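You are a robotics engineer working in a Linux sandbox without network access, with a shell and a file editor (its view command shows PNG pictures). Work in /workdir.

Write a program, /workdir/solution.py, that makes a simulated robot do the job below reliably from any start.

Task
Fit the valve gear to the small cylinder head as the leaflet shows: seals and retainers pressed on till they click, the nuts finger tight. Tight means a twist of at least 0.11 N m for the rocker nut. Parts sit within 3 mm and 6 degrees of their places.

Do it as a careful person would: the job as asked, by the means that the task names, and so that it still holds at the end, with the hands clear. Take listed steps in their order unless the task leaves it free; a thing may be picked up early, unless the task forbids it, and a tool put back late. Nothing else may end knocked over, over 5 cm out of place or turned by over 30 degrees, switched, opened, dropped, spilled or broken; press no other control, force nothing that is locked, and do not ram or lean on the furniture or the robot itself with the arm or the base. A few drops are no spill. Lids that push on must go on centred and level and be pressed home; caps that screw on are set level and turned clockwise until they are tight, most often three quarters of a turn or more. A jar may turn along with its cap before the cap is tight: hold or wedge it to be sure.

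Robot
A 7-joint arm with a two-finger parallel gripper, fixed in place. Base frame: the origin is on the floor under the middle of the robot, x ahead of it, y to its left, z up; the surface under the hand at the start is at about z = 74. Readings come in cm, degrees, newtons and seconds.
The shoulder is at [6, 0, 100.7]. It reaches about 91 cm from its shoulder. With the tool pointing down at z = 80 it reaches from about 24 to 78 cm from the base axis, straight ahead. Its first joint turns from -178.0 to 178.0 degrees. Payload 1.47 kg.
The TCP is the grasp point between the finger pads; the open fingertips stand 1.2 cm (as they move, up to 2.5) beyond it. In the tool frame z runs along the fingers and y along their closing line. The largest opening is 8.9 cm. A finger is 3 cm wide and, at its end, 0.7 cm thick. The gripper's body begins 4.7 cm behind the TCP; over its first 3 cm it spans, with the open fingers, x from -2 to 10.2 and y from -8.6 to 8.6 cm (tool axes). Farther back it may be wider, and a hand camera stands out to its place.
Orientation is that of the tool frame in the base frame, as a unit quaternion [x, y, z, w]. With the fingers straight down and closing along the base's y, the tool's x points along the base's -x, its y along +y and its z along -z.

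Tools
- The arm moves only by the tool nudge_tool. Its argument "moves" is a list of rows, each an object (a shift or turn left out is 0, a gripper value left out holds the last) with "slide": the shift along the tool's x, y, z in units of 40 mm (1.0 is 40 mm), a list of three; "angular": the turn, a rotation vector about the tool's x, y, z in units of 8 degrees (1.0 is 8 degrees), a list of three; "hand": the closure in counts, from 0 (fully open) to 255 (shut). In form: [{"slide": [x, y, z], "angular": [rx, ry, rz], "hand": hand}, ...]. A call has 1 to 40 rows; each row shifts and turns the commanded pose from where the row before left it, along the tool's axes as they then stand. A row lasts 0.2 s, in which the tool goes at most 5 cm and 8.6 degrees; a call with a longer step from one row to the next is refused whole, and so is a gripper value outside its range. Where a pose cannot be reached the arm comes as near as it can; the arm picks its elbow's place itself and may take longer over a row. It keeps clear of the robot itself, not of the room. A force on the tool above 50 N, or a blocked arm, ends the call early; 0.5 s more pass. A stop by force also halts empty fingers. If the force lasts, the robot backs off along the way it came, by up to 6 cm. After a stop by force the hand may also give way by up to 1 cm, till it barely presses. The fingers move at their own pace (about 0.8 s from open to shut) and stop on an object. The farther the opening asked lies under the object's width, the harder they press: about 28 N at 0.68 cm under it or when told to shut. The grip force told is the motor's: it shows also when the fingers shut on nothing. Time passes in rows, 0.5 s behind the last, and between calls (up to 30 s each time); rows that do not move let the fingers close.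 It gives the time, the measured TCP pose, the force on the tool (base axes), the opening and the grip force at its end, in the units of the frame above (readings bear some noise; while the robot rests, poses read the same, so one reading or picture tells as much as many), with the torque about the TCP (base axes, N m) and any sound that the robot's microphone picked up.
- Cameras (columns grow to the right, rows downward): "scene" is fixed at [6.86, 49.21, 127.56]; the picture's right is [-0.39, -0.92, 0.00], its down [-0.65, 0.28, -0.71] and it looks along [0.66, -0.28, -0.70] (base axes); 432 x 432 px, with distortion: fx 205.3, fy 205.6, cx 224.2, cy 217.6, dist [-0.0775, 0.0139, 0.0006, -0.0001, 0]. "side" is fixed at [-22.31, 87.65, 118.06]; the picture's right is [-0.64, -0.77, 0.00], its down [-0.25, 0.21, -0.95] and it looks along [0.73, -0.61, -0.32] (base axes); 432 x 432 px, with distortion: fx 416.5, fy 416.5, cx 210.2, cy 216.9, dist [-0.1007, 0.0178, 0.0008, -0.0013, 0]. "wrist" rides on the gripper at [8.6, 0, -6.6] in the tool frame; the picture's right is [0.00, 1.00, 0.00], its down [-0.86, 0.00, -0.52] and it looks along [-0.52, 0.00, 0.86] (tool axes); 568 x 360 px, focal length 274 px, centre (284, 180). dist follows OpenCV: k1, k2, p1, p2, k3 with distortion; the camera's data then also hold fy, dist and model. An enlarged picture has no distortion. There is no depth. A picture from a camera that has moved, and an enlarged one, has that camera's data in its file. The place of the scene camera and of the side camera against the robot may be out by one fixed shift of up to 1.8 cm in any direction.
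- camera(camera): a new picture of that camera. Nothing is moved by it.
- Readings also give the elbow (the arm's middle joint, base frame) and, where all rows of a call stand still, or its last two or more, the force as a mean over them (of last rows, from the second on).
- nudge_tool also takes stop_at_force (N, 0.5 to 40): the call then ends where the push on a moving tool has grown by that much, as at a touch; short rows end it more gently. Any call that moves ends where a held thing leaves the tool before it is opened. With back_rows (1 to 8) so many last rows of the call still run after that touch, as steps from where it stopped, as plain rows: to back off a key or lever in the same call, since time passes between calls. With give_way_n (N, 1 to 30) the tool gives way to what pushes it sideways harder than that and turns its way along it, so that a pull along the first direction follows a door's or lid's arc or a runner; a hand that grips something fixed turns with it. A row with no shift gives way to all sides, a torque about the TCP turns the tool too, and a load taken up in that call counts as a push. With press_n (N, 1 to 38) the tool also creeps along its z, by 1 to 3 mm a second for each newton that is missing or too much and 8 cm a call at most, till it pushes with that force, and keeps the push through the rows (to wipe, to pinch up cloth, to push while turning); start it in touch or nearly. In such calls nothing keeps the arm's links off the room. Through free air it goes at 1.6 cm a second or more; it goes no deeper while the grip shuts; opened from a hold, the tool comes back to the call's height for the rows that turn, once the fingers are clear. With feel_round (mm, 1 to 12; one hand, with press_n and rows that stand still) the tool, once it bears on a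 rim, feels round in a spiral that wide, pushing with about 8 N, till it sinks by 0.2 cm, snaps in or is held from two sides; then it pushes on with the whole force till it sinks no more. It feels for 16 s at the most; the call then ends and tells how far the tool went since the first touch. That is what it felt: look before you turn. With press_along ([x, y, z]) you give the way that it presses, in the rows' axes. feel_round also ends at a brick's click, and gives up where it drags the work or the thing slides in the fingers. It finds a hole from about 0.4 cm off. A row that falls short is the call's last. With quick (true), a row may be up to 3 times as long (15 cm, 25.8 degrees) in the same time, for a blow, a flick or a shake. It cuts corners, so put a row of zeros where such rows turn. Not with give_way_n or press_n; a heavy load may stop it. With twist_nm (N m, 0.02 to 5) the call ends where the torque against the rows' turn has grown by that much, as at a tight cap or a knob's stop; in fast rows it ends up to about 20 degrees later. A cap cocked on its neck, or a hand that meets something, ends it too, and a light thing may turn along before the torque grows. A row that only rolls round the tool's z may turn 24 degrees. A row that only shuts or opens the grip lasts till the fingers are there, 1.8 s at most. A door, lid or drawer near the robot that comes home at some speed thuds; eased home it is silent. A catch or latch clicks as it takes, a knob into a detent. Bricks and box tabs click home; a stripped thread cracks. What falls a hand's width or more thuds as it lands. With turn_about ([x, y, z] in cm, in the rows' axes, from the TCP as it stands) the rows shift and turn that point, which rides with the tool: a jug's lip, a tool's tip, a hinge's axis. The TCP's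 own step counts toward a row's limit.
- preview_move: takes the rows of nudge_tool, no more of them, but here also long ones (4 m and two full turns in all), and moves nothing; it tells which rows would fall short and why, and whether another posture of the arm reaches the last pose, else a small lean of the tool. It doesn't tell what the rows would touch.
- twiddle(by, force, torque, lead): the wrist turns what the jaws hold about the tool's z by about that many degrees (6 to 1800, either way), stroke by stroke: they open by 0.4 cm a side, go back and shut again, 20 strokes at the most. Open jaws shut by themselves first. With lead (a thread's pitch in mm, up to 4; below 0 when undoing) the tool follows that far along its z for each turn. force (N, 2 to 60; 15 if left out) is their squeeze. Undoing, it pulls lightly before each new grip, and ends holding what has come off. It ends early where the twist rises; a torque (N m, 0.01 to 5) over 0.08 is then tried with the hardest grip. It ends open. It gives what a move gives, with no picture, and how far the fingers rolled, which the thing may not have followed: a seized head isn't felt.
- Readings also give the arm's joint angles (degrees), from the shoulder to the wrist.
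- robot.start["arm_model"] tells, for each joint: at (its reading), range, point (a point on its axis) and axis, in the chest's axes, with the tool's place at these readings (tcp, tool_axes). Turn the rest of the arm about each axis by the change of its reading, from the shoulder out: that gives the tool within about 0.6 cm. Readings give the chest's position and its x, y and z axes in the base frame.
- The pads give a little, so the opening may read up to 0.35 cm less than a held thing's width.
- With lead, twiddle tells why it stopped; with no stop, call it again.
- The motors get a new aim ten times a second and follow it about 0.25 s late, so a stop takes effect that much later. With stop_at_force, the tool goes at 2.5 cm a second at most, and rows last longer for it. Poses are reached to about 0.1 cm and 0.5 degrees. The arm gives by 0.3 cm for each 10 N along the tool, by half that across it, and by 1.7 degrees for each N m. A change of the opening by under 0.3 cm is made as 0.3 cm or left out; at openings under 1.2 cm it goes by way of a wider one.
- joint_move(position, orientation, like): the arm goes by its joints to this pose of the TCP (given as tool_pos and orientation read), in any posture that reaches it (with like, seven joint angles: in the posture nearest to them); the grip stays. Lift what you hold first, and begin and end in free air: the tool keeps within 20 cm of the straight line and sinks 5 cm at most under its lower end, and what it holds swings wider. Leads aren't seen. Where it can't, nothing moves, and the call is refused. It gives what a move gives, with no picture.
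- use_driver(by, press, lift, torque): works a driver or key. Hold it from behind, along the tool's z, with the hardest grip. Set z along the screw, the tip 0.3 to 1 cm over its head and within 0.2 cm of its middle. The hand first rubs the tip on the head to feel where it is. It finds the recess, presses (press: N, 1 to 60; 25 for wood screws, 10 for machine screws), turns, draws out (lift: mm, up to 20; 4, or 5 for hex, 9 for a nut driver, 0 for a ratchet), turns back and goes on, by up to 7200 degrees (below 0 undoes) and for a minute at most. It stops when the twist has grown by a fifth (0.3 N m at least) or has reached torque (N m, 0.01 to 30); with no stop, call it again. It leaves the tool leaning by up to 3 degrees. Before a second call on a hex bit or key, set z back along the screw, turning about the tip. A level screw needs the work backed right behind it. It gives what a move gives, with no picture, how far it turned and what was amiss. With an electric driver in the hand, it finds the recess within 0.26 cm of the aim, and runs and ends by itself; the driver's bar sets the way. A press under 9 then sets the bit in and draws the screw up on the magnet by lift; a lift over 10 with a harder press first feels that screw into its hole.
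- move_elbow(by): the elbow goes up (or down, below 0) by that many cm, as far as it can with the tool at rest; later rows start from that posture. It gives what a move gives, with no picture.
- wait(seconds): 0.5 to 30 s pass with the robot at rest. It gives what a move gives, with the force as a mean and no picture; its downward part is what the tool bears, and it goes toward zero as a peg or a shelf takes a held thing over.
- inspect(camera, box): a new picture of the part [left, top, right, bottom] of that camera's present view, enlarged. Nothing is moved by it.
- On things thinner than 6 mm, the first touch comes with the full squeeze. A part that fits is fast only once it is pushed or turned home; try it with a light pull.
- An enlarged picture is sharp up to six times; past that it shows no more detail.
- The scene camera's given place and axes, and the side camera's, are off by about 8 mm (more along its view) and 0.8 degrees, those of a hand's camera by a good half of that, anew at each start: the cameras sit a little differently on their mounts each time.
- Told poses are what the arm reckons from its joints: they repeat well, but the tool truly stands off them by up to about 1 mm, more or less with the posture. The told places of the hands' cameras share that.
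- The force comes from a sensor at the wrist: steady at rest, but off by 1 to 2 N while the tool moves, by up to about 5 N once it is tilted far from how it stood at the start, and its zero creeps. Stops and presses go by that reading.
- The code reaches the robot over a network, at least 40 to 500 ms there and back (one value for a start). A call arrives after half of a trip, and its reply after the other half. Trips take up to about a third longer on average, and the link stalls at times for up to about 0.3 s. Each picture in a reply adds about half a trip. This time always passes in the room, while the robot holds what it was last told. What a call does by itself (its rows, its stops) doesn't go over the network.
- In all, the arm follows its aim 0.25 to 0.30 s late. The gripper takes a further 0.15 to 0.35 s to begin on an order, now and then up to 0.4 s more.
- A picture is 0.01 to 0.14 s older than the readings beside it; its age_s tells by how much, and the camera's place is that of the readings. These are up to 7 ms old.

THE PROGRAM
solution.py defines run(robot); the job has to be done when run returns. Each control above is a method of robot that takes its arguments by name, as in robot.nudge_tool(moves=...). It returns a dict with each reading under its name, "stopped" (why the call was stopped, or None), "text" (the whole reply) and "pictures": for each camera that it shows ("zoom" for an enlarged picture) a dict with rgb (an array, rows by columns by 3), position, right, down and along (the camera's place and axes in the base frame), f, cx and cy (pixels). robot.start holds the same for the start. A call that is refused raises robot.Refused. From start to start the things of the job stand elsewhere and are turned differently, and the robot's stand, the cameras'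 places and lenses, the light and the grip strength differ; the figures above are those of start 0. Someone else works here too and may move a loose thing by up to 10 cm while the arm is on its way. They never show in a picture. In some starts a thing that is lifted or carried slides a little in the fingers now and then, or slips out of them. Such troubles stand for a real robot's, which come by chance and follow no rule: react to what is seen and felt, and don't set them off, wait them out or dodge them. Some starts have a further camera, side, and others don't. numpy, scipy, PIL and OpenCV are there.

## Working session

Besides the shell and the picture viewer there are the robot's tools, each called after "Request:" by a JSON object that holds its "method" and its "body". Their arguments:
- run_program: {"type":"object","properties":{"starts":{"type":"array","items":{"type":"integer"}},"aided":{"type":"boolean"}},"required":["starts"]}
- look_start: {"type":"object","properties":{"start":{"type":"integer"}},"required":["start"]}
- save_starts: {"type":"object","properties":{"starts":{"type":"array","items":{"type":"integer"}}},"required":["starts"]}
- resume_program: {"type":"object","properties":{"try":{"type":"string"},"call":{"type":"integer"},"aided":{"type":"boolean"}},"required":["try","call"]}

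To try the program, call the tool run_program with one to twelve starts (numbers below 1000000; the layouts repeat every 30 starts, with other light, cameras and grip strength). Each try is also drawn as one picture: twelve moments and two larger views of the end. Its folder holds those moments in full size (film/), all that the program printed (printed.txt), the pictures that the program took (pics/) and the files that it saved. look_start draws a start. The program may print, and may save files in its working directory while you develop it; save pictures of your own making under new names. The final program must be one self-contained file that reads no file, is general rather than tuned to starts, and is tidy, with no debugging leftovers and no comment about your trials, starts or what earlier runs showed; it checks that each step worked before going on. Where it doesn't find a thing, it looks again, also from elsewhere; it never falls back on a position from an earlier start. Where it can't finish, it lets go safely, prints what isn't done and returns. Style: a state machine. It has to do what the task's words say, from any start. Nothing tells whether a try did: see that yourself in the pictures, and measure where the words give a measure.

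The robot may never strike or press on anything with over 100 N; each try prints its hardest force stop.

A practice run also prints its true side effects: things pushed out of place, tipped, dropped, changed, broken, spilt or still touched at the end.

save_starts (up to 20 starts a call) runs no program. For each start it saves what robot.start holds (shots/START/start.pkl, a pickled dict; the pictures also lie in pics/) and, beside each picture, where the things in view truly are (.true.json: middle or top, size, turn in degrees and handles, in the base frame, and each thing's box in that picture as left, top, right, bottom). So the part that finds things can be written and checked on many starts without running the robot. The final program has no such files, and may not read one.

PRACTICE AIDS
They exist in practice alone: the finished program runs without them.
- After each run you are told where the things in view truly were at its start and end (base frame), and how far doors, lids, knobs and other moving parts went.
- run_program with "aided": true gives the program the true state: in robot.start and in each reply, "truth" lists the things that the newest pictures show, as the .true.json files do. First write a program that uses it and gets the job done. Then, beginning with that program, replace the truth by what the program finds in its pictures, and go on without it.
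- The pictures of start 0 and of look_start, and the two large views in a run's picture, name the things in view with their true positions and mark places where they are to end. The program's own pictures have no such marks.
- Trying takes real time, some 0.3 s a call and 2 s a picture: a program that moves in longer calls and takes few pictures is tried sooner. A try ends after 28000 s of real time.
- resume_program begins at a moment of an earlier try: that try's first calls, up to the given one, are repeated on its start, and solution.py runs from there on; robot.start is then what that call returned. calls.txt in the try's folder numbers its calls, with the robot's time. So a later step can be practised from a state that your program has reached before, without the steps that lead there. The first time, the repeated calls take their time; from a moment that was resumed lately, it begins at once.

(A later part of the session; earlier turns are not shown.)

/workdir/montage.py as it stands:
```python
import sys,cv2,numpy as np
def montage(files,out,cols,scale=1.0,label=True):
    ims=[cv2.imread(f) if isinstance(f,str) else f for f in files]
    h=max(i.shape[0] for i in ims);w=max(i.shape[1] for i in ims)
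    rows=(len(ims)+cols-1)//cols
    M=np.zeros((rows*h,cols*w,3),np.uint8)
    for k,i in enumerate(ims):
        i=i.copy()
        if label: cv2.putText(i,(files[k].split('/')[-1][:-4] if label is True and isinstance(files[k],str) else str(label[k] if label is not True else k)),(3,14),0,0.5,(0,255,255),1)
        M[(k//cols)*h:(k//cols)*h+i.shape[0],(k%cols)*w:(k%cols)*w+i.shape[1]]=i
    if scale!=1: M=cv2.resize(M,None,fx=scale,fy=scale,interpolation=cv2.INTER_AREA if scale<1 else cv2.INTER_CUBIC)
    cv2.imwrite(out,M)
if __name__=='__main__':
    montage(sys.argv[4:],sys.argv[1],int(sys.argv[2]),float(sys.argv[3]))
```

```bash
cd /workdir && cat src/m2_head.py
```

```text
# ---------------------------------------------------------------------------------------------
# Pictures, the cylinder head and the hand camera's true mounting
# ---------------------------------------------------------------------------------------------

PICTURE = np.array([568, 360])
FOCAL = 274.4

# The head's frame lies in the middle of its deck, x from the valves towards the studs.
DECK_Z = BENCH_Z + 6.55
STATIONS = (-8.7, -2.9, 2.9, 8.7)
PORTS = ("EX", "IN", "IN", "EX")
STEM_X, STEM_TIP = -2.6, 5.8
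STUD_X, STUD_TIP = 1.2, 7.8
HOLES = np.array([(-4.6, y, 0) for y in (-11.3, 0, 11.3)]
                 + [(4.6, y, 0) for y in (-11.3, -5.8, 0, 5.8, 11.3)]
                 + [(3.8, y, 0) for y in STATIONS])
HOLE_RADII = np.array([0.385] * 8 + [0.485] * 4)


def disc(diameter):
    size = max(1, int(diameter) // 2 * 2 + 1)
    return cv2.getStructuringElement(cv2.MORPH_ELLIPSE, (size, size))


class View:
    """A picture of the hand camera. `error` is the shared, estimated fault of its mounting."""

    def __init__(self, picture, tool, width, error):
        self.rgb = np.asarray(picture["rgb"])
        self.grey = self.rgb.astype(np.float32).mean(axis=2)
        self.logs = np.log(cv2.GaussianBlur(self.rgb.astype(np.float32), (0, 0), 0.8) + 10)
        self.size = np.array(self.grey.shape[::-1])
        self.f = float(picture["f"])
        self.centre = np.array([picture["cx"], picture["cy"]], float) - 0.5
        self.tool, self.width, self.error = tool, width, error

    def camera(self, error=None):
        error = self.error if error is None else error
        return self.tool @ CAMERA_MOUNT @ Pose(error[:3], turn(error[3:]))

    def project(self, points, camera=None):
        local = (camera or self.camera()).within(points)
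        return local[..., :2] / np.maximum(local[..., 2:], 0.5) * self.f + self.centre

    def on_level(self, pixels, z):
        """Where the rays through these pixels meet the height z."""
        camera, pixels = self.camera(), np.asarray(pixels, float)
        rays = np.concatenate([(pixels - self.centre) / self.f, np.ones_like(pixels[..., :1])], -1) @ camera.R.T
        return camera.p + rays * (z - camera.p[2]) / np.minimum(rays[..., 2:], -1e-3)

    def scale(self, point):
        """Pixels per cm at a point."""
        return self.f / max(self.camera().within(point)[2], 1.0)

    def shows(self, points, border=2):
        pixels = self.project(points)
        return np.all((pixels >= border) & (pixels <= self.size - 1 - border), axis=-1)

    def sample(self, image, points):
        """Values of an image (of this view's size) at points in space."""
        pixels = self.project(points).astype(np.float32)
        grid = pixels.reshape(-1, pixels.shape[-2], 2)
        values = cv2.remap(np.asarray(image, np.float32), grid[..., 0], grid[..., 1], cv2.INTER_LINEAR)
        return values.reshape(pixels.shape[:-1] + image.shape[2:])


class Camera:
    """Takes pictures with the hand camera."""

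    def __init__(self, robot, arm):
        self.robot, self.arm = robot, arm
        self.error = np.zeros(6)
        self.slants = []

    def view(self, point=None, half=0.0):
        """The whole picture, or an enlargement that reaches `half` cm above and below a point."""
        self.arm.settle()
        tool = self.arm.pose
        if point is None:
            picture = self.robot.camera(camera="wrist")["pictures"]["wrist"]
        else:
            local = (tool @ CAMERA_MOUNT).within(point)
            reach = np.clip(FOCAL * half / local[2] / PICTURE[1], 0.085, 0.5) * PICTURE
            middle = np.clip(local[:2] / local[2] * FOCAL + PICTURE / 2, reach, PICTURE - reach)
            frame = np.r_[middle - reach, middle + reach].tolist()
            picture = self.robot.inspect(camera="wrist", box=frame)["pictures"]["zoom"]
        # The camera's axes are told more finely than the tool's, but with a constant slant against them.
        axes = Rotation.from_matrix(np.column_stack([picture[axis] for axis in ("right", "down", "along")]))
        told = axes.as_matrix() @ CAMERA_MOUNT.R.T
        self.slants.append(told @ turn_between(tool.R, told))
        return View(picture, Pose(tool.p, turn(-np.mean(self.slants, axis=0)) @ told), self.arm.width, self.error)


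def level_grid(frame, x_range, y_range, step):
    """Points of a frame's x-y plane; the first index runs along x."""
    x, y = np.meshgrid(np.arange(*x_range, step), np.arange(*y_range, step), indexing="ij")
    return frame.out(np.stack([x, y, np.zeros_like(x)], -1))


def find_circle(view, frame, radius, reach, image=None):
    """The middle of a dark, round spot in a frame's x-y plane within `reach` of its origin, or None."""
    image = view.grey if image is None else image
    step, pixel = 0.05, 1 / view.scale(frame.p)
    half = radius + reach + 0.25
    patch = view.sample(image, level_grid(frame, (-half, half + 0.01), (-half, half + 0.01), step))
    spread = np.hypot(*np.mgrid[-1:1:2j * round(radius / step + 5) + 1j, -1:1:2j * round(radius / step + 5) + 1j])
    spread *= round(radius / step + 5) * step
    inner, outer = (spread < radius) & (spread > 0.4 * radius), (spread > radius) & (spread < radius + 0.2)
    contrast = cv2.matchTemplate(np.log(patch + 15), (outer / outer.sum() - inner / inner.sum()).astype(np.float32),
                                 cv2.TM_CCORR)
    middle = (np.array(np.unravel_index(contrast.argmax(), contrast.shape)) + len(spread) // 2) * step - half
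    angles = np.linspace(0, 2 * np.pi, 32, endpoint=False)
    spokes = np.column_stack([np.cos(angles), np.sin(angles)])
    span = max(0.12, 1.3 * pixel)
    radii = np.linspace(max(radius - span, 0.03), radius + span, 25)
    for _ in range(2):
        points = frame.out(np.pad(middle + spokes[:, None] * radii[:, None], ((0, 0), (0, 0), (0, 1))))
        if not view.shows(points).all():
            return None
        profiles = view.sample(image, points)
        rise = np.diff(profiles, axis=1)
        rise = np.maximum(rise - 0.5 * rise.max(axis=1, keepdims=True), 0) + 1e-9
        edges = rise @ (radii[1:] + radii[:-1]) / 2 / rise.sum(axis=1)
        good = profiles[:, 0] < 0.8 * profiles[:, -1]
        terms = np.column_stack([spokes, np.ones(len(spokes))])
        for _ in range(2):
            if good.mean() < 0.75:
                return None
            circle = np.linalg.lstsq(terms[good], edges[good], rcond=None)[0]
            good &= np.abs(terms @ circle - edges) < 0.025 + 0.3 * pixel
        middle = middle + circle[:2]
    if good.mean() < 0.75 or abs(circle[2] - radius) > 0.05 + 0.4 * pixel:
        return None
    return frame.out([*middle, 0])


def guess_head(view, near, reach, swing):
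    """The likeliest pose of the hole pattern within `reach` and `swing` of a pose, or None."""
    step, edge = 0.2, 64
    half = reach + edge * step
    grid = level_grid(Pose.level(*near.p[:2], DECK_Z, 0), (-half, half), (-half, half), step)
    deck = view.sample(view.grey, grid)
    around = cv2.morphologyEx(deck, cv2.MORPH_CLOSE, disc(1.5 / step))
    spots = np.clip(1 - deck / np.maximum(around, 20), 0, 0.5) * (around > 20)
    spots = cv2.dilate(cv2.GaussianBlur(spots, (0, 0), 1.0), disc(3)) - 1.5 * cv2.GaussianBlur(spots, (0, 0), 5.0)
    best, size = (1.2, None), len(spots) - 2 * edge
    for yaw in near.yaw + np.arange(-swing, swing + 0.1, 1.5):
        shifts = np.rint(HOLES @ turn([0, 0, yaw]).T / step).astype(int) + edge
        score = sum(spots[i:i + size, j:j + size] for i, j, _ in shifts)
        i, j = np.unravel_index(score.argmax(), score.shape)
        if score[i, j] > best[0]:
            best = score[i, j], Pose.level(*grid[i + edge, j + edge], yaw)
    return best[1]


def find_holes(view, head):
    """The numbers and pixels of the deck's holes that a view shows near their expected places."""
    spots = {number: find_circle(view, head.shifted(head.R @ hole), radius, 0.4)
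             for number, (hole, radius) in enumerate(zip(HOLES, HOLE_RADII)) if view.shows(head.out(hole))}
    numbers = [number for number, spot in spots.items() if spot is not None]
    return numbers, np.array([view.project(spots[number]) for number in numbers])


def fit_head(views, head, calibrate=False):
    """The head's pose from its holes, or None; `calibrate` also refines the camera's mounting."""
    error = views[0].error
    seen = []
    for view in views:
        holes = find_holes(view, head)
        if len(holes[0]) < 6:
            holes = max(holes, find_holes(view, guess_head(view, head, 3.0, 3.0) or head), key=lambda h: len(h[0]))
        if len(holes[0]) >= 3:
            seen.append((view, *holes))
    if len(seen) < (3 if calibrate else 1):
        return None

    def misfit(x):
        pose, mounting = Pose.level(*x[:4]), x[4:10] if calibrate else error
        rows = [(x[2:3] - DECK_Z) / 0.04]
        if calibrate:
            rows += [mounting[:3] / 0.5, mounting[3:] / 0.4, x[10:] / 0.03]
        for k, (view, numbers, pixels) in enumerate(seen):
            camera = view.camera(mounting).shifted(x[10 + 3 * k:13 + 3 * k] if calibrate else 0)
            rows.append((view.project(pose.out(HOLES[numbers]), camera) - pixels).ravel() / 0.2)
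        return np.concatenate(rows)

    start = np.r_[head.p, head.yaw, error, np.zeros(3 * len(seen))] if calibrate else np.r_[head.p, head.yaw]
    fit = least_squares(misfit, least_squares(misfit, start).x, loss="soft_l1", f_scale=2.0)
    head = Pose.level(*fit.x[:4])
    if calibrate:
        error[:] = fit.x[4:10]
    off = np.concatenate([np.linalg.norm(view.on_level(pixels, head.p[2]) - head.out(HOLES[numbers]), axis=1)
                          for view, numbers, pixels in seen])
    return head if np.percentile(off, 75) < 0.2 else None
```

```bash
cd /workdir && ls runs | tail -8 && cat sm.py lg.sh tb.py sv.py rv.py && python3 sm.py 022_start0
```

```text
019_start7
020_start16
020_start23
021_start0
022_start0
022_start13
022_start2
022_start8
# condensed log: one line per pick
import re,sys
for run in sys.argv[1:]:
    print('#####',run); line=''; st=''
    for l in open(f'/workdir/runs/{run}/log.txt'):
        m=re.match(r'== (\w+) c(\d+) step(\d+)',l)
        if m:
            st=m[1]
            if st in('examine','survey','check_rockers','recover','find_head'):
                if line: print(line)
                line=f'c{m[2]} s{m[3]} {st[:4]}'
            elif st in('put_back','set_down','tighten'): line+=' '+st
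            continue
        if m:=re.match(r'\s+part (\w+)[ \w]*/(\w+) at\[\s*(\S+)\s+(\S+)',l): line+=f' {m[1]}/{m[2]}({float(m[3]):.0f},{float(m[4]):.0f})'
        elif m:=re.match(r'\s+plan tilt(\S+) yaw(\S+) r(\d+).*?(tilt(\S+))?$',l): line+=f' t{m[1]}y{m[2]}r{m[3]}'+(f'>{m[5]}' if m[5] else '')
        elif m:=re.match(r'\s+find_top .*\[\s*(\S+)\s+(\S+).*strength (\S+)',l): line+=f' top({m[1]},{m[2]},{m[3]})'
        elif m:=re.match(r'\s+measure .*, (\S+)\)',l): line+=f' yaw{m[1]}'
        elif 'SETBACK' in l or 'REFUSED' in l or 'limit' in l or 'Error' in l or l.startswith('END') or 'cpu' in l: line+=' !'+l.strip()[:70]
        elif m:=re.match(r"\s+c\d+ t\S+ (\w+)(\{.*?\})? p\[\s*(\S+)\s+(\S+)\s+(\S+?)\s*\] w(\S+)",l):
            o=m[2] or ''
            if "'hand': 0.0" in o: line+=f' w{m[6]}'
            elif 'feel_round' in o: line+=f' FEEL{m[5]}'
            elif 'stop_at_force' in o and (st in('thread','feel_seat') or 'stop\':' in l): line+=f" {'z' if st!='feel_seat' else 'T'}{m[5]}"
            elif m[1]=='twidd': line+=f" tw{m[5]}"+('!' if 'torque asked' in l else '')
            if 'snap' in l: line+=' snap'
    print(line)
#!/bin/bash
# lg.sh run from_call to_call  : log excerpt
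awk -v a=$2 -v b=$3 '{ if (match($0,/ c[0-9]+ /)) {c=substr($0,RSTART+2,RLENGTH-3)+0} if (c>=a && c<=b) print }' /workdir/runs/$1/log.txt | sed -e 's/stopped in row/row/; s/the force on the tool changed by as much.*/FORCE/; s/stop_at_force/saf/; s/the tool went since the first touch/went/' -e "s/{'dq': [0-9]}//; s/  */ /g" | cut -c1-${4:-210}
import re,sys,os,collections
d=f'/workdir/runs/{sys.argv[1]}'
T=collections.Counter(); N=collections.Counter(); st=None; last=0; marks=[]
for l in open(d+'/log.txt'):
    m=re.match(r'== (\w+)',l)
    if m: st=m[1]; N[st]+=1
    m=re.match(r'\s+c\d+ t([\d.]+)',l)
    if m: t=float(m[1]); T[st]+=t-last; last=t
    m=re.match(r'\s+pic(\d+)',l)
    if m and os.path.exists(f'{d}/v{int(m[1]):03d}.pkl'): marks.append((last,os.path.getmtime(f'{d}/v{int(m[1]):03d}.pkl')))
print({k:(N[k],round(v)) for k,v in T.items()})
print([(round(a),round(b-marks[0][1])) for a,b in marks[::10]])
# sv.py run:pic[,pic..] ...  -> v/a.png
import sys,pickle,cv2,numpy as np
from montage import montage
def pic(run,n):
    d=pickle.load(open(f'/workdir/runs/{run}/v{n:03d}.pkl','rb')); d['rgb']=cv2.imdecode(d['rgb'],1); return d
if __name__=='__main__':
    ims=[]; cols=3; sc=1
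    for a in sys.argv[1:]:
        if a.startswith('-'): cols,sc=a[1:].split(','); cols=int(cols); sc=float(sc); continue
        run,ns=a.split(':')
        for n in ns.split(','):
            im=np.ascontiguousarray(pic(run,int(n))['rgb'][...,::-1]); cv2.putText(im,f'{run[9:]}:{n}',(4,16),0,.55,(0,255,255),1); ims.append(im)
    montage(ims,'v/a.png',cols,sc,False)
# rebuild views / scenes from a run
import sys,glob,pickle,time,re
import numpy as np,cv2
from montage import montage
np.set_printoptions(suppress=True,linewidth=200,precision=2)
exec('\n\n'.join(open(f).read() for f in sorted(glob.glob('/workdir/src/m[0-6]_*.py'))))
def view(run,n):
    d=pickle.load(open(f'/workdir/runs/{run}/v{n:03d}.pkl','rb'))
    v=View(dict(rgb=cv2.imdecode(d['rgb'],1),f=d['f'],cx=d['c'][0]+.5,cy=d['c'][1]+.5),Pose(*d['tool']),d['width'],d['error']); v.truth=d['truth']; v.state=d['state']; return v
ALL={k.name:k for k in KINDS+(TRAY,LEAFLET)}
def part(t): k=ALL[t[0]]; return Part(k,k.stances[t[1]],Pose.level(*t[2],t[3]),*t[4:7])
def mk(d):
    S=Scene.__new__(Scene); S.head=Pose.level(*d['head'][0],d['head'][1]); S.bench=Pose.level(*S.head.p[:2],BENCH_Z,S.head.yaw)
    S.bench_colour=d['colour']; S.front=d['front']; S.sides=d['sides']; S.trays={k:part(t) for k,t in d['trays'].items()}; S.leaflet=d['leaflet'] and part(d['leaflet'])
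    S.parts=[part(t) for t in d['parts']]; S.stacks=[[ALL[n] for n in st] for st in d['stacks']]; return S
def scene(run,pic):
    ds=pickle.load(open(f'/workdir/runs/{run}/scenes.pkl','rb')); return mk(([d for d in ds if d[1]<pic] or ds[:1])[-1][2])
def pics(run,state):
    out=[];st=None
    for l in open(f'/workdir/runs/{run}/log.txt'):
        if m:=re.match(r'== (\w+) c\d+ step(\d+)',l): st,step=m[1],int(m[2])
        elif (m:=re.match(r'\s+pic(\d+) half(\S+)',l)) and st==state: out.append((int(m[1]),step,float(m[2])))
    return out
def bgr(v): return np.ascontiguousarray(v.rgb[...,::-1])
def poly(im,v,pts,c=(255,255,255),hull=True):
    p=np.clip(v.project(pts),-3000,3000).astype(np.float32)
    cv2.polylines(im,[((cv2.convexHull(p) if hull else p)*8).astype(np.int32)],True,c,1,cv2.LINE_AA,3)
def kin(run): return Kinematics(pickle.load(open(f'/workdir/shots/{int(run.split("start")[1])%30}/start.pkl','rb')))
##### 022_start0
c0 s0 find
c6 s0 surv
c40 s0 exam green/up(-19,-4) t0y-1r30 top(0.09,-0.01,2.89) w1.56 top(-0.12,-0.04,2.23) z7.34 FEEL3.68 z3.69 T5.01 snap
c73 s1 exam yellow/down(12,16) t0y-2r67 top(0.03,-0.01,2.63) w1.56 top(-0.04,-0.03,2.26) z7.42 FEEL3.78 z3.78 T5.02 snap
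c108 s2 exam yellow/down(11,41) t35y-3r81>35 w1.56 set_down
c123 s2 exam yellow/up(13,17) t0y-3r68 top(0.05,-0.03,2.67) w1.56 top(-0.02,-0.07,2.25) z4.14 FEEL3.65 z3.69 T5.44 !c154 t282.2 nudge{'press_n': 26} p[-2.62  2.82  4.89] w0.76 F[-0.7, -0
c158 s3 exam green/up(-18,32) t0y-4r58 top(0.11,-0.01,2.98) w1.52 top(-0.05,-0.03,2.33) z3.75 T4.99 snap
c187 s4 exam spring/up(-10,12) t0y-27r47 w2.52 z4.57 T6.95
c214 s5 exam spring/up(-16,10) t0y-2r42 w2.56 z4.53 T6.93
c240 s6 exam spring/up(9,26) t0y5r70 w2.6 z4.51 T6.91
c266 s7 exam spring/up(-4,45) t20y1r77>20 w2.6 set_down
c279 s7 exam spring/up(13,17) t0y-3r68 w2.6 z4.54 T6.9
c306 s8 exam retainer/up(-5,20) t0y-1r56 top(0.,0.,2.74) w2.6 top(0.04,0.,3.08) z6.87 T7.66 snap
c337 s9 exam retainer/up(-5,25) t0y-4r60 top(0.,0.,2.75) w2.6 top(-0.05,0.02,2.94) z8.2 FEEL6.83 z6.83 T7.66 snap
c372 s10 exam retainer/up(-5,31) t0y-7r64 top(0.,0.,2.79) w2.6 top(-0.02,0.02,2.98) z8.19 FEEL6.84 z6.85 T7.65 snap
c405 s11 exam retainer/up(-5,36) t0y5r68 top(0.,0.,2.72) w2.68 top(-0.02,0.01,3.13) z6.88 T7.67 snap
c434 s12 exam rocker/up(-12,-8) t0y152r34>0 w7.48 set_down z-4.49
c450 s12 exam rocker/up(-13,-51) t0y-90r44 top(0.,0.,1.83) w2.16 top(0.,0.,3.15) z8.05 T9.34 yaw0.1
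c482 s13 exam rocker/up(-12,-28) t0y-59r33>0 w2.16 set_down
c497 s13 exam rocker/up(-13,-51) t0y-0r44 top(0.13,0.,2.27) w2.16 top(0.08,-0.,2.82) z8.02 T9.34 yaw-0.3
c531 s14 exam rocker/up(9,-25) t0y-36r53 top(0.13,0.,2.27) w0.0
c543 s14 exam rocker/up(-9,-37) t0y52r39>0 w2.16 set_down
c558 s14 exam rocker/up(-13,-51) t0y1r44 top(0.,0.,2.01) w2.16 top(0.,0.,3.16) z8.07 T9.35 yaw0.1
c592 s15 exam rocker/up(9,-26)
c597 s15 exam rocker/up(11,-16) t0y-38r55 top(0.13,0.,2.34) w2.16 top(0.05,0.,2.63) z10.28 FEEL8.02 z8.02 T9.28 yaw-0.9
c634 s16 exam nut/side(-10,4) t40y-23r41>-34 w1.84 set_down
c649 s16 exam nut/up(-13,9) t0y29r43 top(0.03,-0.01,2.67) w1.6 top(0.03,-0.01,3.68) z10.58 tighten tw10.33 tw10.17 tw9.86 tw9.85! T11.34
c682 s17 exam nut/side(18,-39) t45y46r64>-29 w1.84 set_down
c695 s17 exam nut/up(9,-47) t0y15r59 top(0.,0.,2.82) w1.6 top(-0.02,0.01,3.60) z10.55 tighten tw10.32 tw10.08 tw9.81 tw9.8! T11.29
c726 s18 exam nut/side(-3,-44) t45y57r47>-29 w2.0 set_down
c739 s18 exam nut/up(-13,-51) t45y-91r43>-29 w1.84 set_down
c752 s18 exam nut/up(-13,-51) t0y27r44 top(0.,0.,3.17) w1.6 top(0.11,-0.01,3.96) z10.55 tighten tw10.3 tw10.06 tw9.71 tw9.7! T11.31
c786 s19 exam nut/side(-3,-48) t45y-87r50>-29 w2.0 set_down
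c799 s19 exam nut/up(-3,-49) t45y-88r49>-29 w1.84 set_down
c812 s19 exam nut/up(-3,-49) t0y-28r50 top(0.,0.,2.80) w1.6 top(-0.03,0.,3.82) z10.57 tighten tw10.27 tw10.05 tw9.77 tw9.77! T11.33
c846 s20 chec yaw0.2 yaw-0.2 yaw0.1 yaw-0.7 !END 0
```

```bash
cd /workdir && python3 sm.py 022_start2 | cut -c1-260; echo; python3 sm.py 022_start8 | cut -c1-260; echo; python3 sm.py 022_start13 | head -20 | cut -c1-260
```

```text
##### 022_start2
c0 s0 find
c6 s0 surv
c42 s0 exam green/up(-18,26) t0y-6r30 top(0.11,-0.01,2.92) w1.56 top(-0.05,-0.03,2.37) z3.77 T5.05 snap
c73 s1 exam yellow/up(-15,2) t0y-5r34 top(0.05,0.01,2.64) w1.52 top(0.01,0.05,2.36) z3.82 T5.05 snap
c102 s2 exam yellow/down(-10,14) t0y-57r35 top(0.1,-0.,2.82) w1.52 top(-0.06,-0.04,2.26) z3.77 T5.03 snap
c133 s3 exam green/down(7,35) t50y-21r55>-35 w1.56 set_down !REFUSED joint_move it found no way there; nothing moved !SETBACK there is no way to the next place
c142 s3 reco put_back set_down !REFUSED joint_move it found no way there; nothing moved !SETBACK there is no way to the next place
c144 s3 reco put_back set_down !REFUSED joint_move it found no way there; nothing moved !SETBACK there is no way to the next place
c146 s3 reco put_back set_down !REFUSED joint_move it found no way there; nothing moved !SETBACK there is no way to the next place
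c148 s3 reco put_back set_down !REFUSED joint_move it found no way there; nothing moved !SETBACK there is no way to the next place
c150 s3 reco put_back set_down !REFUSED joint_move it found no way there; nothing moved !SETBACK there is no way to the next place
c152 s3 reco put_back set_down !REFUSED joint_move it found no way there; nothing moved !SETBACK there is no way to the next place
c154 s3 reco put_back set_down !REFUSED joint_move it found no way there; nothing moved !SETBACK there is no way to the next place
c156 s3 reco put_back set_down !REFUSED joint_move it found no way there; nothing moved !SETBACK there is no way to the next place
c158 s3 reco put_back set_down !REFUSED joint_move it found no way there; nothing moved !SETBACK there is no way to the next place
c160 s3 reco put_back set_down !REFUSED joint_move it found no way there; nothing moved !SETBACK there is no way to the next place
c162 s3 reco put_back set_down !REFUSED joint_move it found no way there; nothing moved !SETBACK there is no way to the next place
c164 s3 reco z-3.62 !END 17

##### 022_start8
c0 s0 find
c6 s0 surv
c40 s0 exam green/up(-9,18) t0y7r46>0 w1.56 set_down
c55 s0 exam green/up(13,19) t0y-1r66 top(0.04,-0.03,2.59) w1.56 top(-0.08,-0.04,2.38) z3.8 T5.03 snap
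c86 s1 exam yellow/down(-16,12) t0y-3r37 top(0.06,-0.,2.62) w1.56 top(-0.11,0.01,2.27) z7.29 FEEL3.7 z3.69 T5.01 snap
c119 s2 exam yellow/side(16,34)
c122 s2 exam spring/up(15,36) t20y2r75>20 w2.52 set_down
c135 s2 exam spring/up(13,19)
c138 s2 exam yellow/side(16,34) t45y-27r73>-27 w1.53 set_down !REFUSED joint_move it found no way there; nothing moved !SETBACK there is no way to the next place
c147 s2 reco put_back set_down
c154 s2 exam yellow/up(15,9) t45y90r66>-27 w1.53 set_down
c167 s2 exam yellow/up(15,9) t0y7r66 top(0.06,-0.,2.63) w1.56 top(0.03,-0.05,2.11) z3.81 T5.02 snap
c198 s3 exam green/up(9,45) t20y-7r73>20 w1.53 set_down
c211 s3 exam green/up(-3,49) t0y-0r68 top(0.08,-0.,2.89) w1.53 top(-0.03,-0.03,2.11) z7.41 FEEL3.74 z3.73 T5.01 snap
c244 s4 exam spring/up(-13,-1) t0y-28r38 w2.58 z4.54 T6.98
c270 s5 exam spring/up(13,19) t0y-1r66 w2.52 z4.54 T6.97
c297 s6 exam spring/up(-12,45) t0y-4r59 w2.52 z4.56 T6.95
c324 s7 exam spring/up(-17,44) t0y-7r55 w2.58 z4.51 T6.92
c350 s8 exam retainer/up(-5,20) t0y22r50 top(0.,0.,2.87) w2.58 top(0.,0.,3.26) z8.3 FEEL6.85 z6.84 T7.68 snap
c385 s9 exam retainer/up(-5,25) t0y-28r52 top(0.,0.,2.94) w2.69 top(-0.04,0.,3.13) z8.26 FEEL6.76 z6.78 T7.69 snap
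c420 s10 exam retainer/up(-5,31) t0y27r55 top(0.,0.,2.80) w2.69 !SETBACK the retainer is no longer held
c431 s10 reco
c434 s10 surv
c474 s10 exam retainer/down(-4,28) t55y-106r54>-35 w2.69 set_down !REFUSED joint_move it found no way there; nothing moved !SETBACK there is no way to the next place
c483 s10 reco put_back set_down !REFUSED joint_move it found no way there; nothing moved !SETBACK there is no way to the next place
c485 s10 reco put_back set_down !REFUSED joint_move it found no way there; nothing moved !SETBACK there is no way to the next place
c487 s10 reco put_back set_down !REFUSED joint_move it found no way there; nothing moved !SETBACK there is no way to the next place
c489 s10 reco put_back set_down !REFUSED joint_move it found no way there; nothing moved !SETBACK there is no way to the next place
c491 s10 reco put_back set_down !REFUSED joint_move it found no way there; nothing moved !SETBACK there is no way to the next place
c493 s10 reco put_back set_down !REFUSED joint_move it found no way there; nothing moved !SETBACK there is no way to the next place
c495 s10 reco put_back set_down !REFUSED joint_move it found no way there; nothing moved !SETBACK there is no way to the next place
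c497 s10 reco put_back set_down !REFUSED joint_move it found no way there; nothing moved !SETBACK there is no way to the next place
c499 s10 reco put_back set_down !REFUSED joint_move it found no way there; nothing moved !SETBACK there is no way to the next place
c501 s10 reco put_back set_down !REFUSED joint_move it found no way there; nothing moved !SETBACK there is no way to the next place
c503 s10 reco z-2.93 !END 10

##### 022_start13
c0 s0 find
c11 s0 surv
c44 s0 exam green/up(-13,-4) t0y-20r47 top(0.08,0.,2.52) w1.57 top(0.03,0.02,2.06) z3.84 T5.05 snap
c73 s1 exam yellow/down(-12,9) t0y23r44 top(0.08,-0.02,2.45) w1.57 top(0.01,-0.03,2.07) z3.79 T5.05 snap
c102 s2 exam yellow/down(-18,10) t0y-6r38 top(0.03,-0.01,2.39) w1.57 top(0.01,-0.02,2.07) z3.79 T5.04 snap
c131 s3 exam green/up(-13,44) t0y-4r51 top(0.07,-0.02,2.45) w1.57 top(-0.07,0.04,2.15) z4.16 FEEL3.72 z3.73 T5.21 snap
c164 s4 exam spring/up(-10,21) t0y-7r46 w2.55 z4.56 T6.94
c191 s5 exam spring/up(16,26) t20y7r73>20 w2.61 set_down
c204 s5 exam spring/up(-9,49) t0y-6r58 w2.61 z4.54 T6.97
c231 s6 exam spring/up(-10,34) t0y-7r49 w2.52 z4.54 T6.96
c257 s7 exam spring/up(6,45) t0y5r68 w2.61 z4.58 T6.95
c283 s8 exam retainer/up(-5,20) t0y-5r51 top(0.,0.,2.12) w2.67 top(-0.04,-0.,3.09) z6.85 T7.68 snap
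c314 s9 exam retainer/up(-5,25) t0y-11r52 top(0.,0.,2.19) w2.67 top(0.02,-0.02,3.04) z6.95 T7.7 snap
c345 s10 exam retainer/up(-5,31) t0y-16r53 top(0.,0.,2.35) w2.67 top(0.04,0.,3.01) z6.89 T7.69 snap
c374 s11 exam retainer/up(-5,36) t0y-7r55 top(0.,0.,2.51) w2.61 top(0.02,-0.01,2.91) z6.96 T7.71 snap
c403 s12 exam rocker/up(7,-20) t20y-39r73>20 w7.48 set_down
c416 s12 exam rocker/up(-13,-17) t0y-90r54 top(0.05,-0.,1.62) w2.15 top(-0.03,0.,2.85) z8.02 T9.36 yaw-0.0
c449 s13 exam rocker/up(10,-29) t20y-2r79>20 w7.48 set_down
c462 s13 exam rocker/up(-13,-17) t0y-90r54 top(0.13,-0.02,1.77) w0.0
```

```bash
cd /workdir && ./lg.sh 022_start0 126 158 200; echo; ./lg.sh 022_start8 420 433 200
```

```text
== pick c126 step2 looks2
 c127 t222.4 nudge{'hand': 2.85} p[ 7.95 13.97 14.99] w2.84 F[0.1, -0.1, -0.1] 
 c128 t225.2 joint p[12.89 17.2 5.1 ] w2.84 F[-0.1, 0.1, -0.1] 
 pic26 half2.8
 find_top yellow seal shift(tool)[ 0.05 -0.03 0. ] strength 2.67
 c131 t228.2 nudge p[12.78 17.26 5.09] w2.84 F[-0.1, -0.2, -0.2] 
 c132 t232.8 nudge{'saf': 6.0} p[12.81 17.26 -3.9 ] w2.84 F[-0.2, -0.1, 0.1] 
 c133 t234.5 nudge{'hand': 0.0} p[12.79 17.26 -3.92] w1.56 F[-0.1, 0.0, 0.1] 
 c134 t236.1 nudge p[12.88 17.25 5.11] w1.56 F[-0.1, 0.2, 0.2] 
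== bring c134 step2 looks2
 c135 t237.5 joint p[12.83 17.32 14.44] w1.56 F[-0.1, -0.2, -0.4] 
 c136 t239.9 joint p[-2.63 2.84 14.42] w1.56 F[0.0, 0.0, 0.0] 
 c137 t241.1 joint p[-2.6 2.91 13.39] w1.56 F[0.0, 0.1, 0.0] 
 c138 t242.4 nudge p[-2.58 2.92 9.53] w1.56 F[0.1, 0.1, 0.2] 
 pic27 half0.0
 fit_head (array([50. , 19.97, 80.59]), -0.04, 'shift', array([0.01, 0.01, 0.02]), [10]) 
 pic28 half2.0
 find_top yellow seal shift(tool)[-0.02 -0.07 0. ] strength 2.25
== thread c142 step2 looks2
 c143 t247.1 nudge p[-2.63 2.81 9.02] w1.56 F[-0.1, -0.1, 0.0] 
 c144 t251.7 nudge{'saf': 6.0} p[-2.66 2.88 4.14] w1.56 F[-0.2, 0.0, 0.2] {'stop': 'row 18: FORCE
 c145 t269.6 nudge{'press_n': 10, 'feel_round': 2} p[-2.62 2.88 3.65] w1.52 F[-1.6, 3.6, 5.9] {'went': [-0.01, -0.03, -0.03]}
 c146 t270.7 nudge p[-2.64 2.88 3.67] w1.52 F[1.8, 5.9, -1.2] 
 c148 t273.1 nudge{'saf': 6.0} p[-2.66 2.88 3.69] w1.52 F[1.4, 5.8, -0.8] 
 c149 t275.1 nudge{'hand': 2.85} p[-2.65 2.88 3.68] w2.84 F[-0.3, 0.1, -0.1] 
== feel_seat c149 step2 looks2
 c150 t276.2 nudge p[-2.81 2.63 5.67] w2.84 F[-0.2, 0.1, -0.4] 
 c151 t277.3 nudge p[-2.7 2.61 5.67] w2.84 F[-0.2, 0.2, 0.0] 
 c152 t278.8 nudge{'hand': 0.8} p[-2.66 2.75 5.68] w0.92 F[0.9, 2.1, -0.4] 
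 c153 t280.4 nudge{'saf': 6.0} p[-2.72 2.75 5.44] w0.92 F[-0.3, 1.5, -1.3] {'stop': 'row 4: FORCE
 c154 t282.2 nudge{'press_n': 26} p[-2.62 2.82 4.89] w0.76 F[-0.7, -0.2, 0.7] {'heard': 'snap', 'stop': 'row 6: the force on the tool passed its limit at 50 N (the readings are from after the stop); t
 c155 t283.3 nudge p[-2.62 2.88 7.3 ] w0.76 F[0.2, 0.0, 0.0] 
 c156 t285.0 nudge{'hand': 3.0} p[-2.58 2.88 7.32] w2.96 F[-0.1, -0.1, 0.0] 
 c157 t286.5 nudge p[-2.58 2.89 14.72] w2.96 F[-0.1, 0.0, -0.3] 
== choose c158 step3 looks0
== examine c158 step3 looks0
 part green seal/up at[-18.4 31.7 -0. ] yaw0 mf0.08 tr0

== choose c420 step10 looks0
== examine c420 step10 looks0
 part retainer/up at[-5. 30.73 1.27] yaw0 mf0.02 tr0
 c421 t745.1 joint p[-10.03 27.53 16.12] w2.96 F[-0.5, -0.1, -0.1] 
 pic60 half7.0
 sees retainer/up at[-5.02 36.12 1.27] yaw0 mf0.02 tr0; retainer/up at[-5.01 30.71 1.27] yaw0 mf0.02 tr0
 plan tilt0 yaw27 r55 w2.7 held[0. 0. 2.68] None
 truth spring retainer [ 0.03 -0.05 0.08] -45.0 0 [75.3, 76.2]
== pick c423 step10 looks1
 c424 t748.6 nudge{'hand': 4.0} p[-9.98 27.49 16.11] w3.94 F[-0.5, 0.2, -0.1] 
 c425 t750.2 joint p[-4.99 30.71 6.47] w3.94 F[-0.6, -0.1, -0.1] 
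 pic61 half3.3
 find_top retainer shift(tool)[0. 0. 0.] strength 2.80
 c428 t753.3 nudge p[-5.03 30.72 6.42] w3.94 F[-0.4, 0.1, -0.1] 
 c429 t757.8 nudge{'saf': 6.0} p[-5.05 30.68 -2.64] w3.94 F[-0.4, 0.3, -0.1] 
 c430 t759.3 nudge{'hand': 0.0} p[-5.05 30.68 -2.61] w2.69 F[-0.3, 0.3, 0.3] 
 c431 t760.9 nudge p[-5.01 30.72 6.44] w2.24 F[-0.7, 0.3, -0.1] 
 SETBACK the retainer is no longer held
== recover c431 step10 looks1
 c432 t762.6 nudge{'hand': 3.0} p[-5.03 30.7 6.42] w2.99 F[-0.7, 0.3, -0.1] 
 c433 t767.2 nudge{'saf': 15} p[-5.08 30.7 15.88] w2.99 F[-0.7, 0.3, -0.2] 
```

```bash
cd /workdir && cat t_scene.py t_closefit.py t_plan.py; ls; ls runs/019_start7 | head
```

```text
from t_head import *
def build(s):
    D,Vs,H=calibrated(s); S=Scene(H,Vs['s1']); S.find_furniture([Vs[k] for k in ('s0','s1','s2','over')]); return D,Vs,H,S
def draw(v,S,parts=None):
    im=np.ascontiguousarray(v.rgb[...,::-1]); h=S.hidden(v); im[h]=im[h]//2+np.array([40,0,40],np.uint8)
    for p in (S.parts+list(S.trays.values()) if parts is None else parts):
        c=cv2.convexHull(np.clip(v.project(p.hull),-3000,3000).astype(np.float32)); cv2.polylines(im,[(c*8).astype(np.int32)],True,(255,255,255),1,cv2.LINE_AA,3)
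        cv2.putText(im,f"{p.kind.name[:3]} {p.stance.name} {p.misfit:.2f}",tuple(int(a) for a in v.project(p.middle)+[8,0]),0,.35,(0,255,255))
    return im
if __name__=='__main__':
  ims=[]
  for s in STARTS:
    t0=time.time(); D,Vs,H,S=build(s); t1=time.time()
    for k in ('s0a','s0b','s1a','s1b','s2a','s2b'): S.update(Vs[k])
    f=lambda p:(np.r_[S.bench.within(p.frame.p),wrap(p.frame.yaw-H.yaw)].round(1).tolist(),round(p.misfit,2)) if p else None
    print(s,round(S.front,1),np.round(S.sides,1),[f(t) for t in S.trays.values()],f(S.leaflet),[sum(p.kind is k for p in S.parts) for k in KINDS],round(t1-t0,1),round(time.time()-t1,1),'worst',round(max(p.misfit for p in S.parts),2))
    if s in (0,23,8): ims+=[draw(Vs[k],S) for k in ('over','s0','s2')]
  montage(ims,'v/a.png',3,1,False)
from t_scene import *
import collections
def expect(t):
    n=t['name']; k='seal' if 'seal' in n else 'retainer' if 'retainer' in n else 'nut' if 'nut' in n else 'rocker' if 'arm' in n else 'spring'
    return k,('up' if t['tilt']<45 else 'side' if t['tilt']<135 else 'down')
R=collections.defaultdict(list); bad=[]; keep=collections.defaultdict(list)
for s in STARTS:
    D,Vs,H,S=build(s)
    for k,d in D.items():
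        if not(isinstance(d,dict) and 'part' in d): continue
        t=d['part']; v=Vs[k]; P=np.array(t['centre']); e=expect(t)
        F=[f for f in S.detect(v) if flat(f[0].middle-P)<1.6]
        if not F: print(s,k,e,'none'); bad.append(draw(v,S,[])); continue
        p,o=F[0]; mid=p.pose.out([-.67*(p.kind is ROCKER),0,p.kind.height/2]); r=o.misfit(p.hull)[o.whole]
        ok=e[0] in p.kind.name and e[1]==p.stance.name
        yawerr=wrap(p.frame.yaw-t['yaw']-90-10.7*(e[0]=='nut'),360 if e[0]=='rocker' else 180) if e[1]=='side' or e[0]=='rocker' else 0
        if not ok or p.misfit>.12 or abs(yawerr)>8 or flat(mid-P)>.25: print(s,k,e,t['tilt'],p.kind.name,p.stance.name,round(p.misfit,2),round(wrong_marks(p,v),2),'yaw',round(yawerr),(mid-P).round(2),'rim',S.on_rim(p)); bad.append(draw(v,S,[p]))
        if ok and e[1]=='up' and not S.on_rim(p):
            q,st=find_top(v,p.pose,p.kind,.35); m2=q.out([-.67*(p.kind is ROCKER),0,0]); R[e[0],'top'].append([*(v.tool.R.T@((m2-P)*[1,1,0]))[:2],*(v.tool.R.T@(q.p-p.pose.p))[:2],st])
        if ok and not S.on_rim(p): R[e].append([*(v.tool.R.T@(mid-P))[:2],(mid-P)[2],p.misfit,r.mean(),wrong_marks(p,v),yawerr]); keep[e].append((p,o))
for e,a in R.items(): a=np.array(a); print(e,len(a),np.median(a,0).round(3),a.std(0).round(3))
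if bad: montage(bad[:20],'v/a.png',5,.6,False)
from t_scene import *
for s in ([int(a) for a in sys.argv[1:]] or STARTS):
    D,Vs,H,S=build(s)
    for k in ('s0a','s0b','s1a','s1b','s2a','s2b'): S.update(Vs[k])
    for k in Vs:
        if k[0]=='p' and k[1:].isdigit(): S.update(Vs[k])
    K=Kinematics(pickle.load(open(f'shots/{s}/start.pkl','rb')))
    out=[]; t0=time.time()
    for p in S.parts:
        t1=time.time(); P=Planner(K,S,p); pl=P.plan(p,0); g=pl and pl.grasp
        az=bearing(p.frame.p-K.shoulder)
        d='NONE' if not pl else 'fit' if not pl.release else 'mv'
        if pl and (pl.release or abs(wrap(g.yaw-az))>60): d+=f"({g.tilt},{wrap(g.yaw-az):.0f}"+(f"->{np.degrees(np.arcsin(pl.release.R[2,0])):.0f})" if pl.release else ')')
        if d!='fit': out.append(f"{p.kind.name[:3]}/{p.stance.name}{'*' if S.on_rim(p) else ''} r{flat(p.frame.p-K.shoulder):.0f} {d}"+(f" {time.time()-t1:.1f}s" if time.time()-t1>1 else ''))
    print(s,len(S.parts),round(time.time()-t0,1),'; '.join(out))
ba.py
ba2.py
build.sh
cal0.pkl
cals.pkl
devlib.py
dv.py
exp.py
gba.py
gba2.py
gba3.py
gobs.pkl
grid.py
lg.sh
montage.py
ov.py
ov2.py
pics
runs
rv.py
shots
sm.py
solution.py
src
start0
stats.py
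stats2.py
sv.py
t_chroma.py
t_close.py
t_close2.py
t_closefit.py
t_dbg.py
t_dims.py
t_head.py
t_leaf.py
t_list.py
t_masks.py
t_mv.py
t_off.py
t_off2.py
t_ortho.py
t_plan.py
t_scene.py
tb.py
v
calls.txt
data.pkl
film
film.png
pics
printed.txt
solution.py
```

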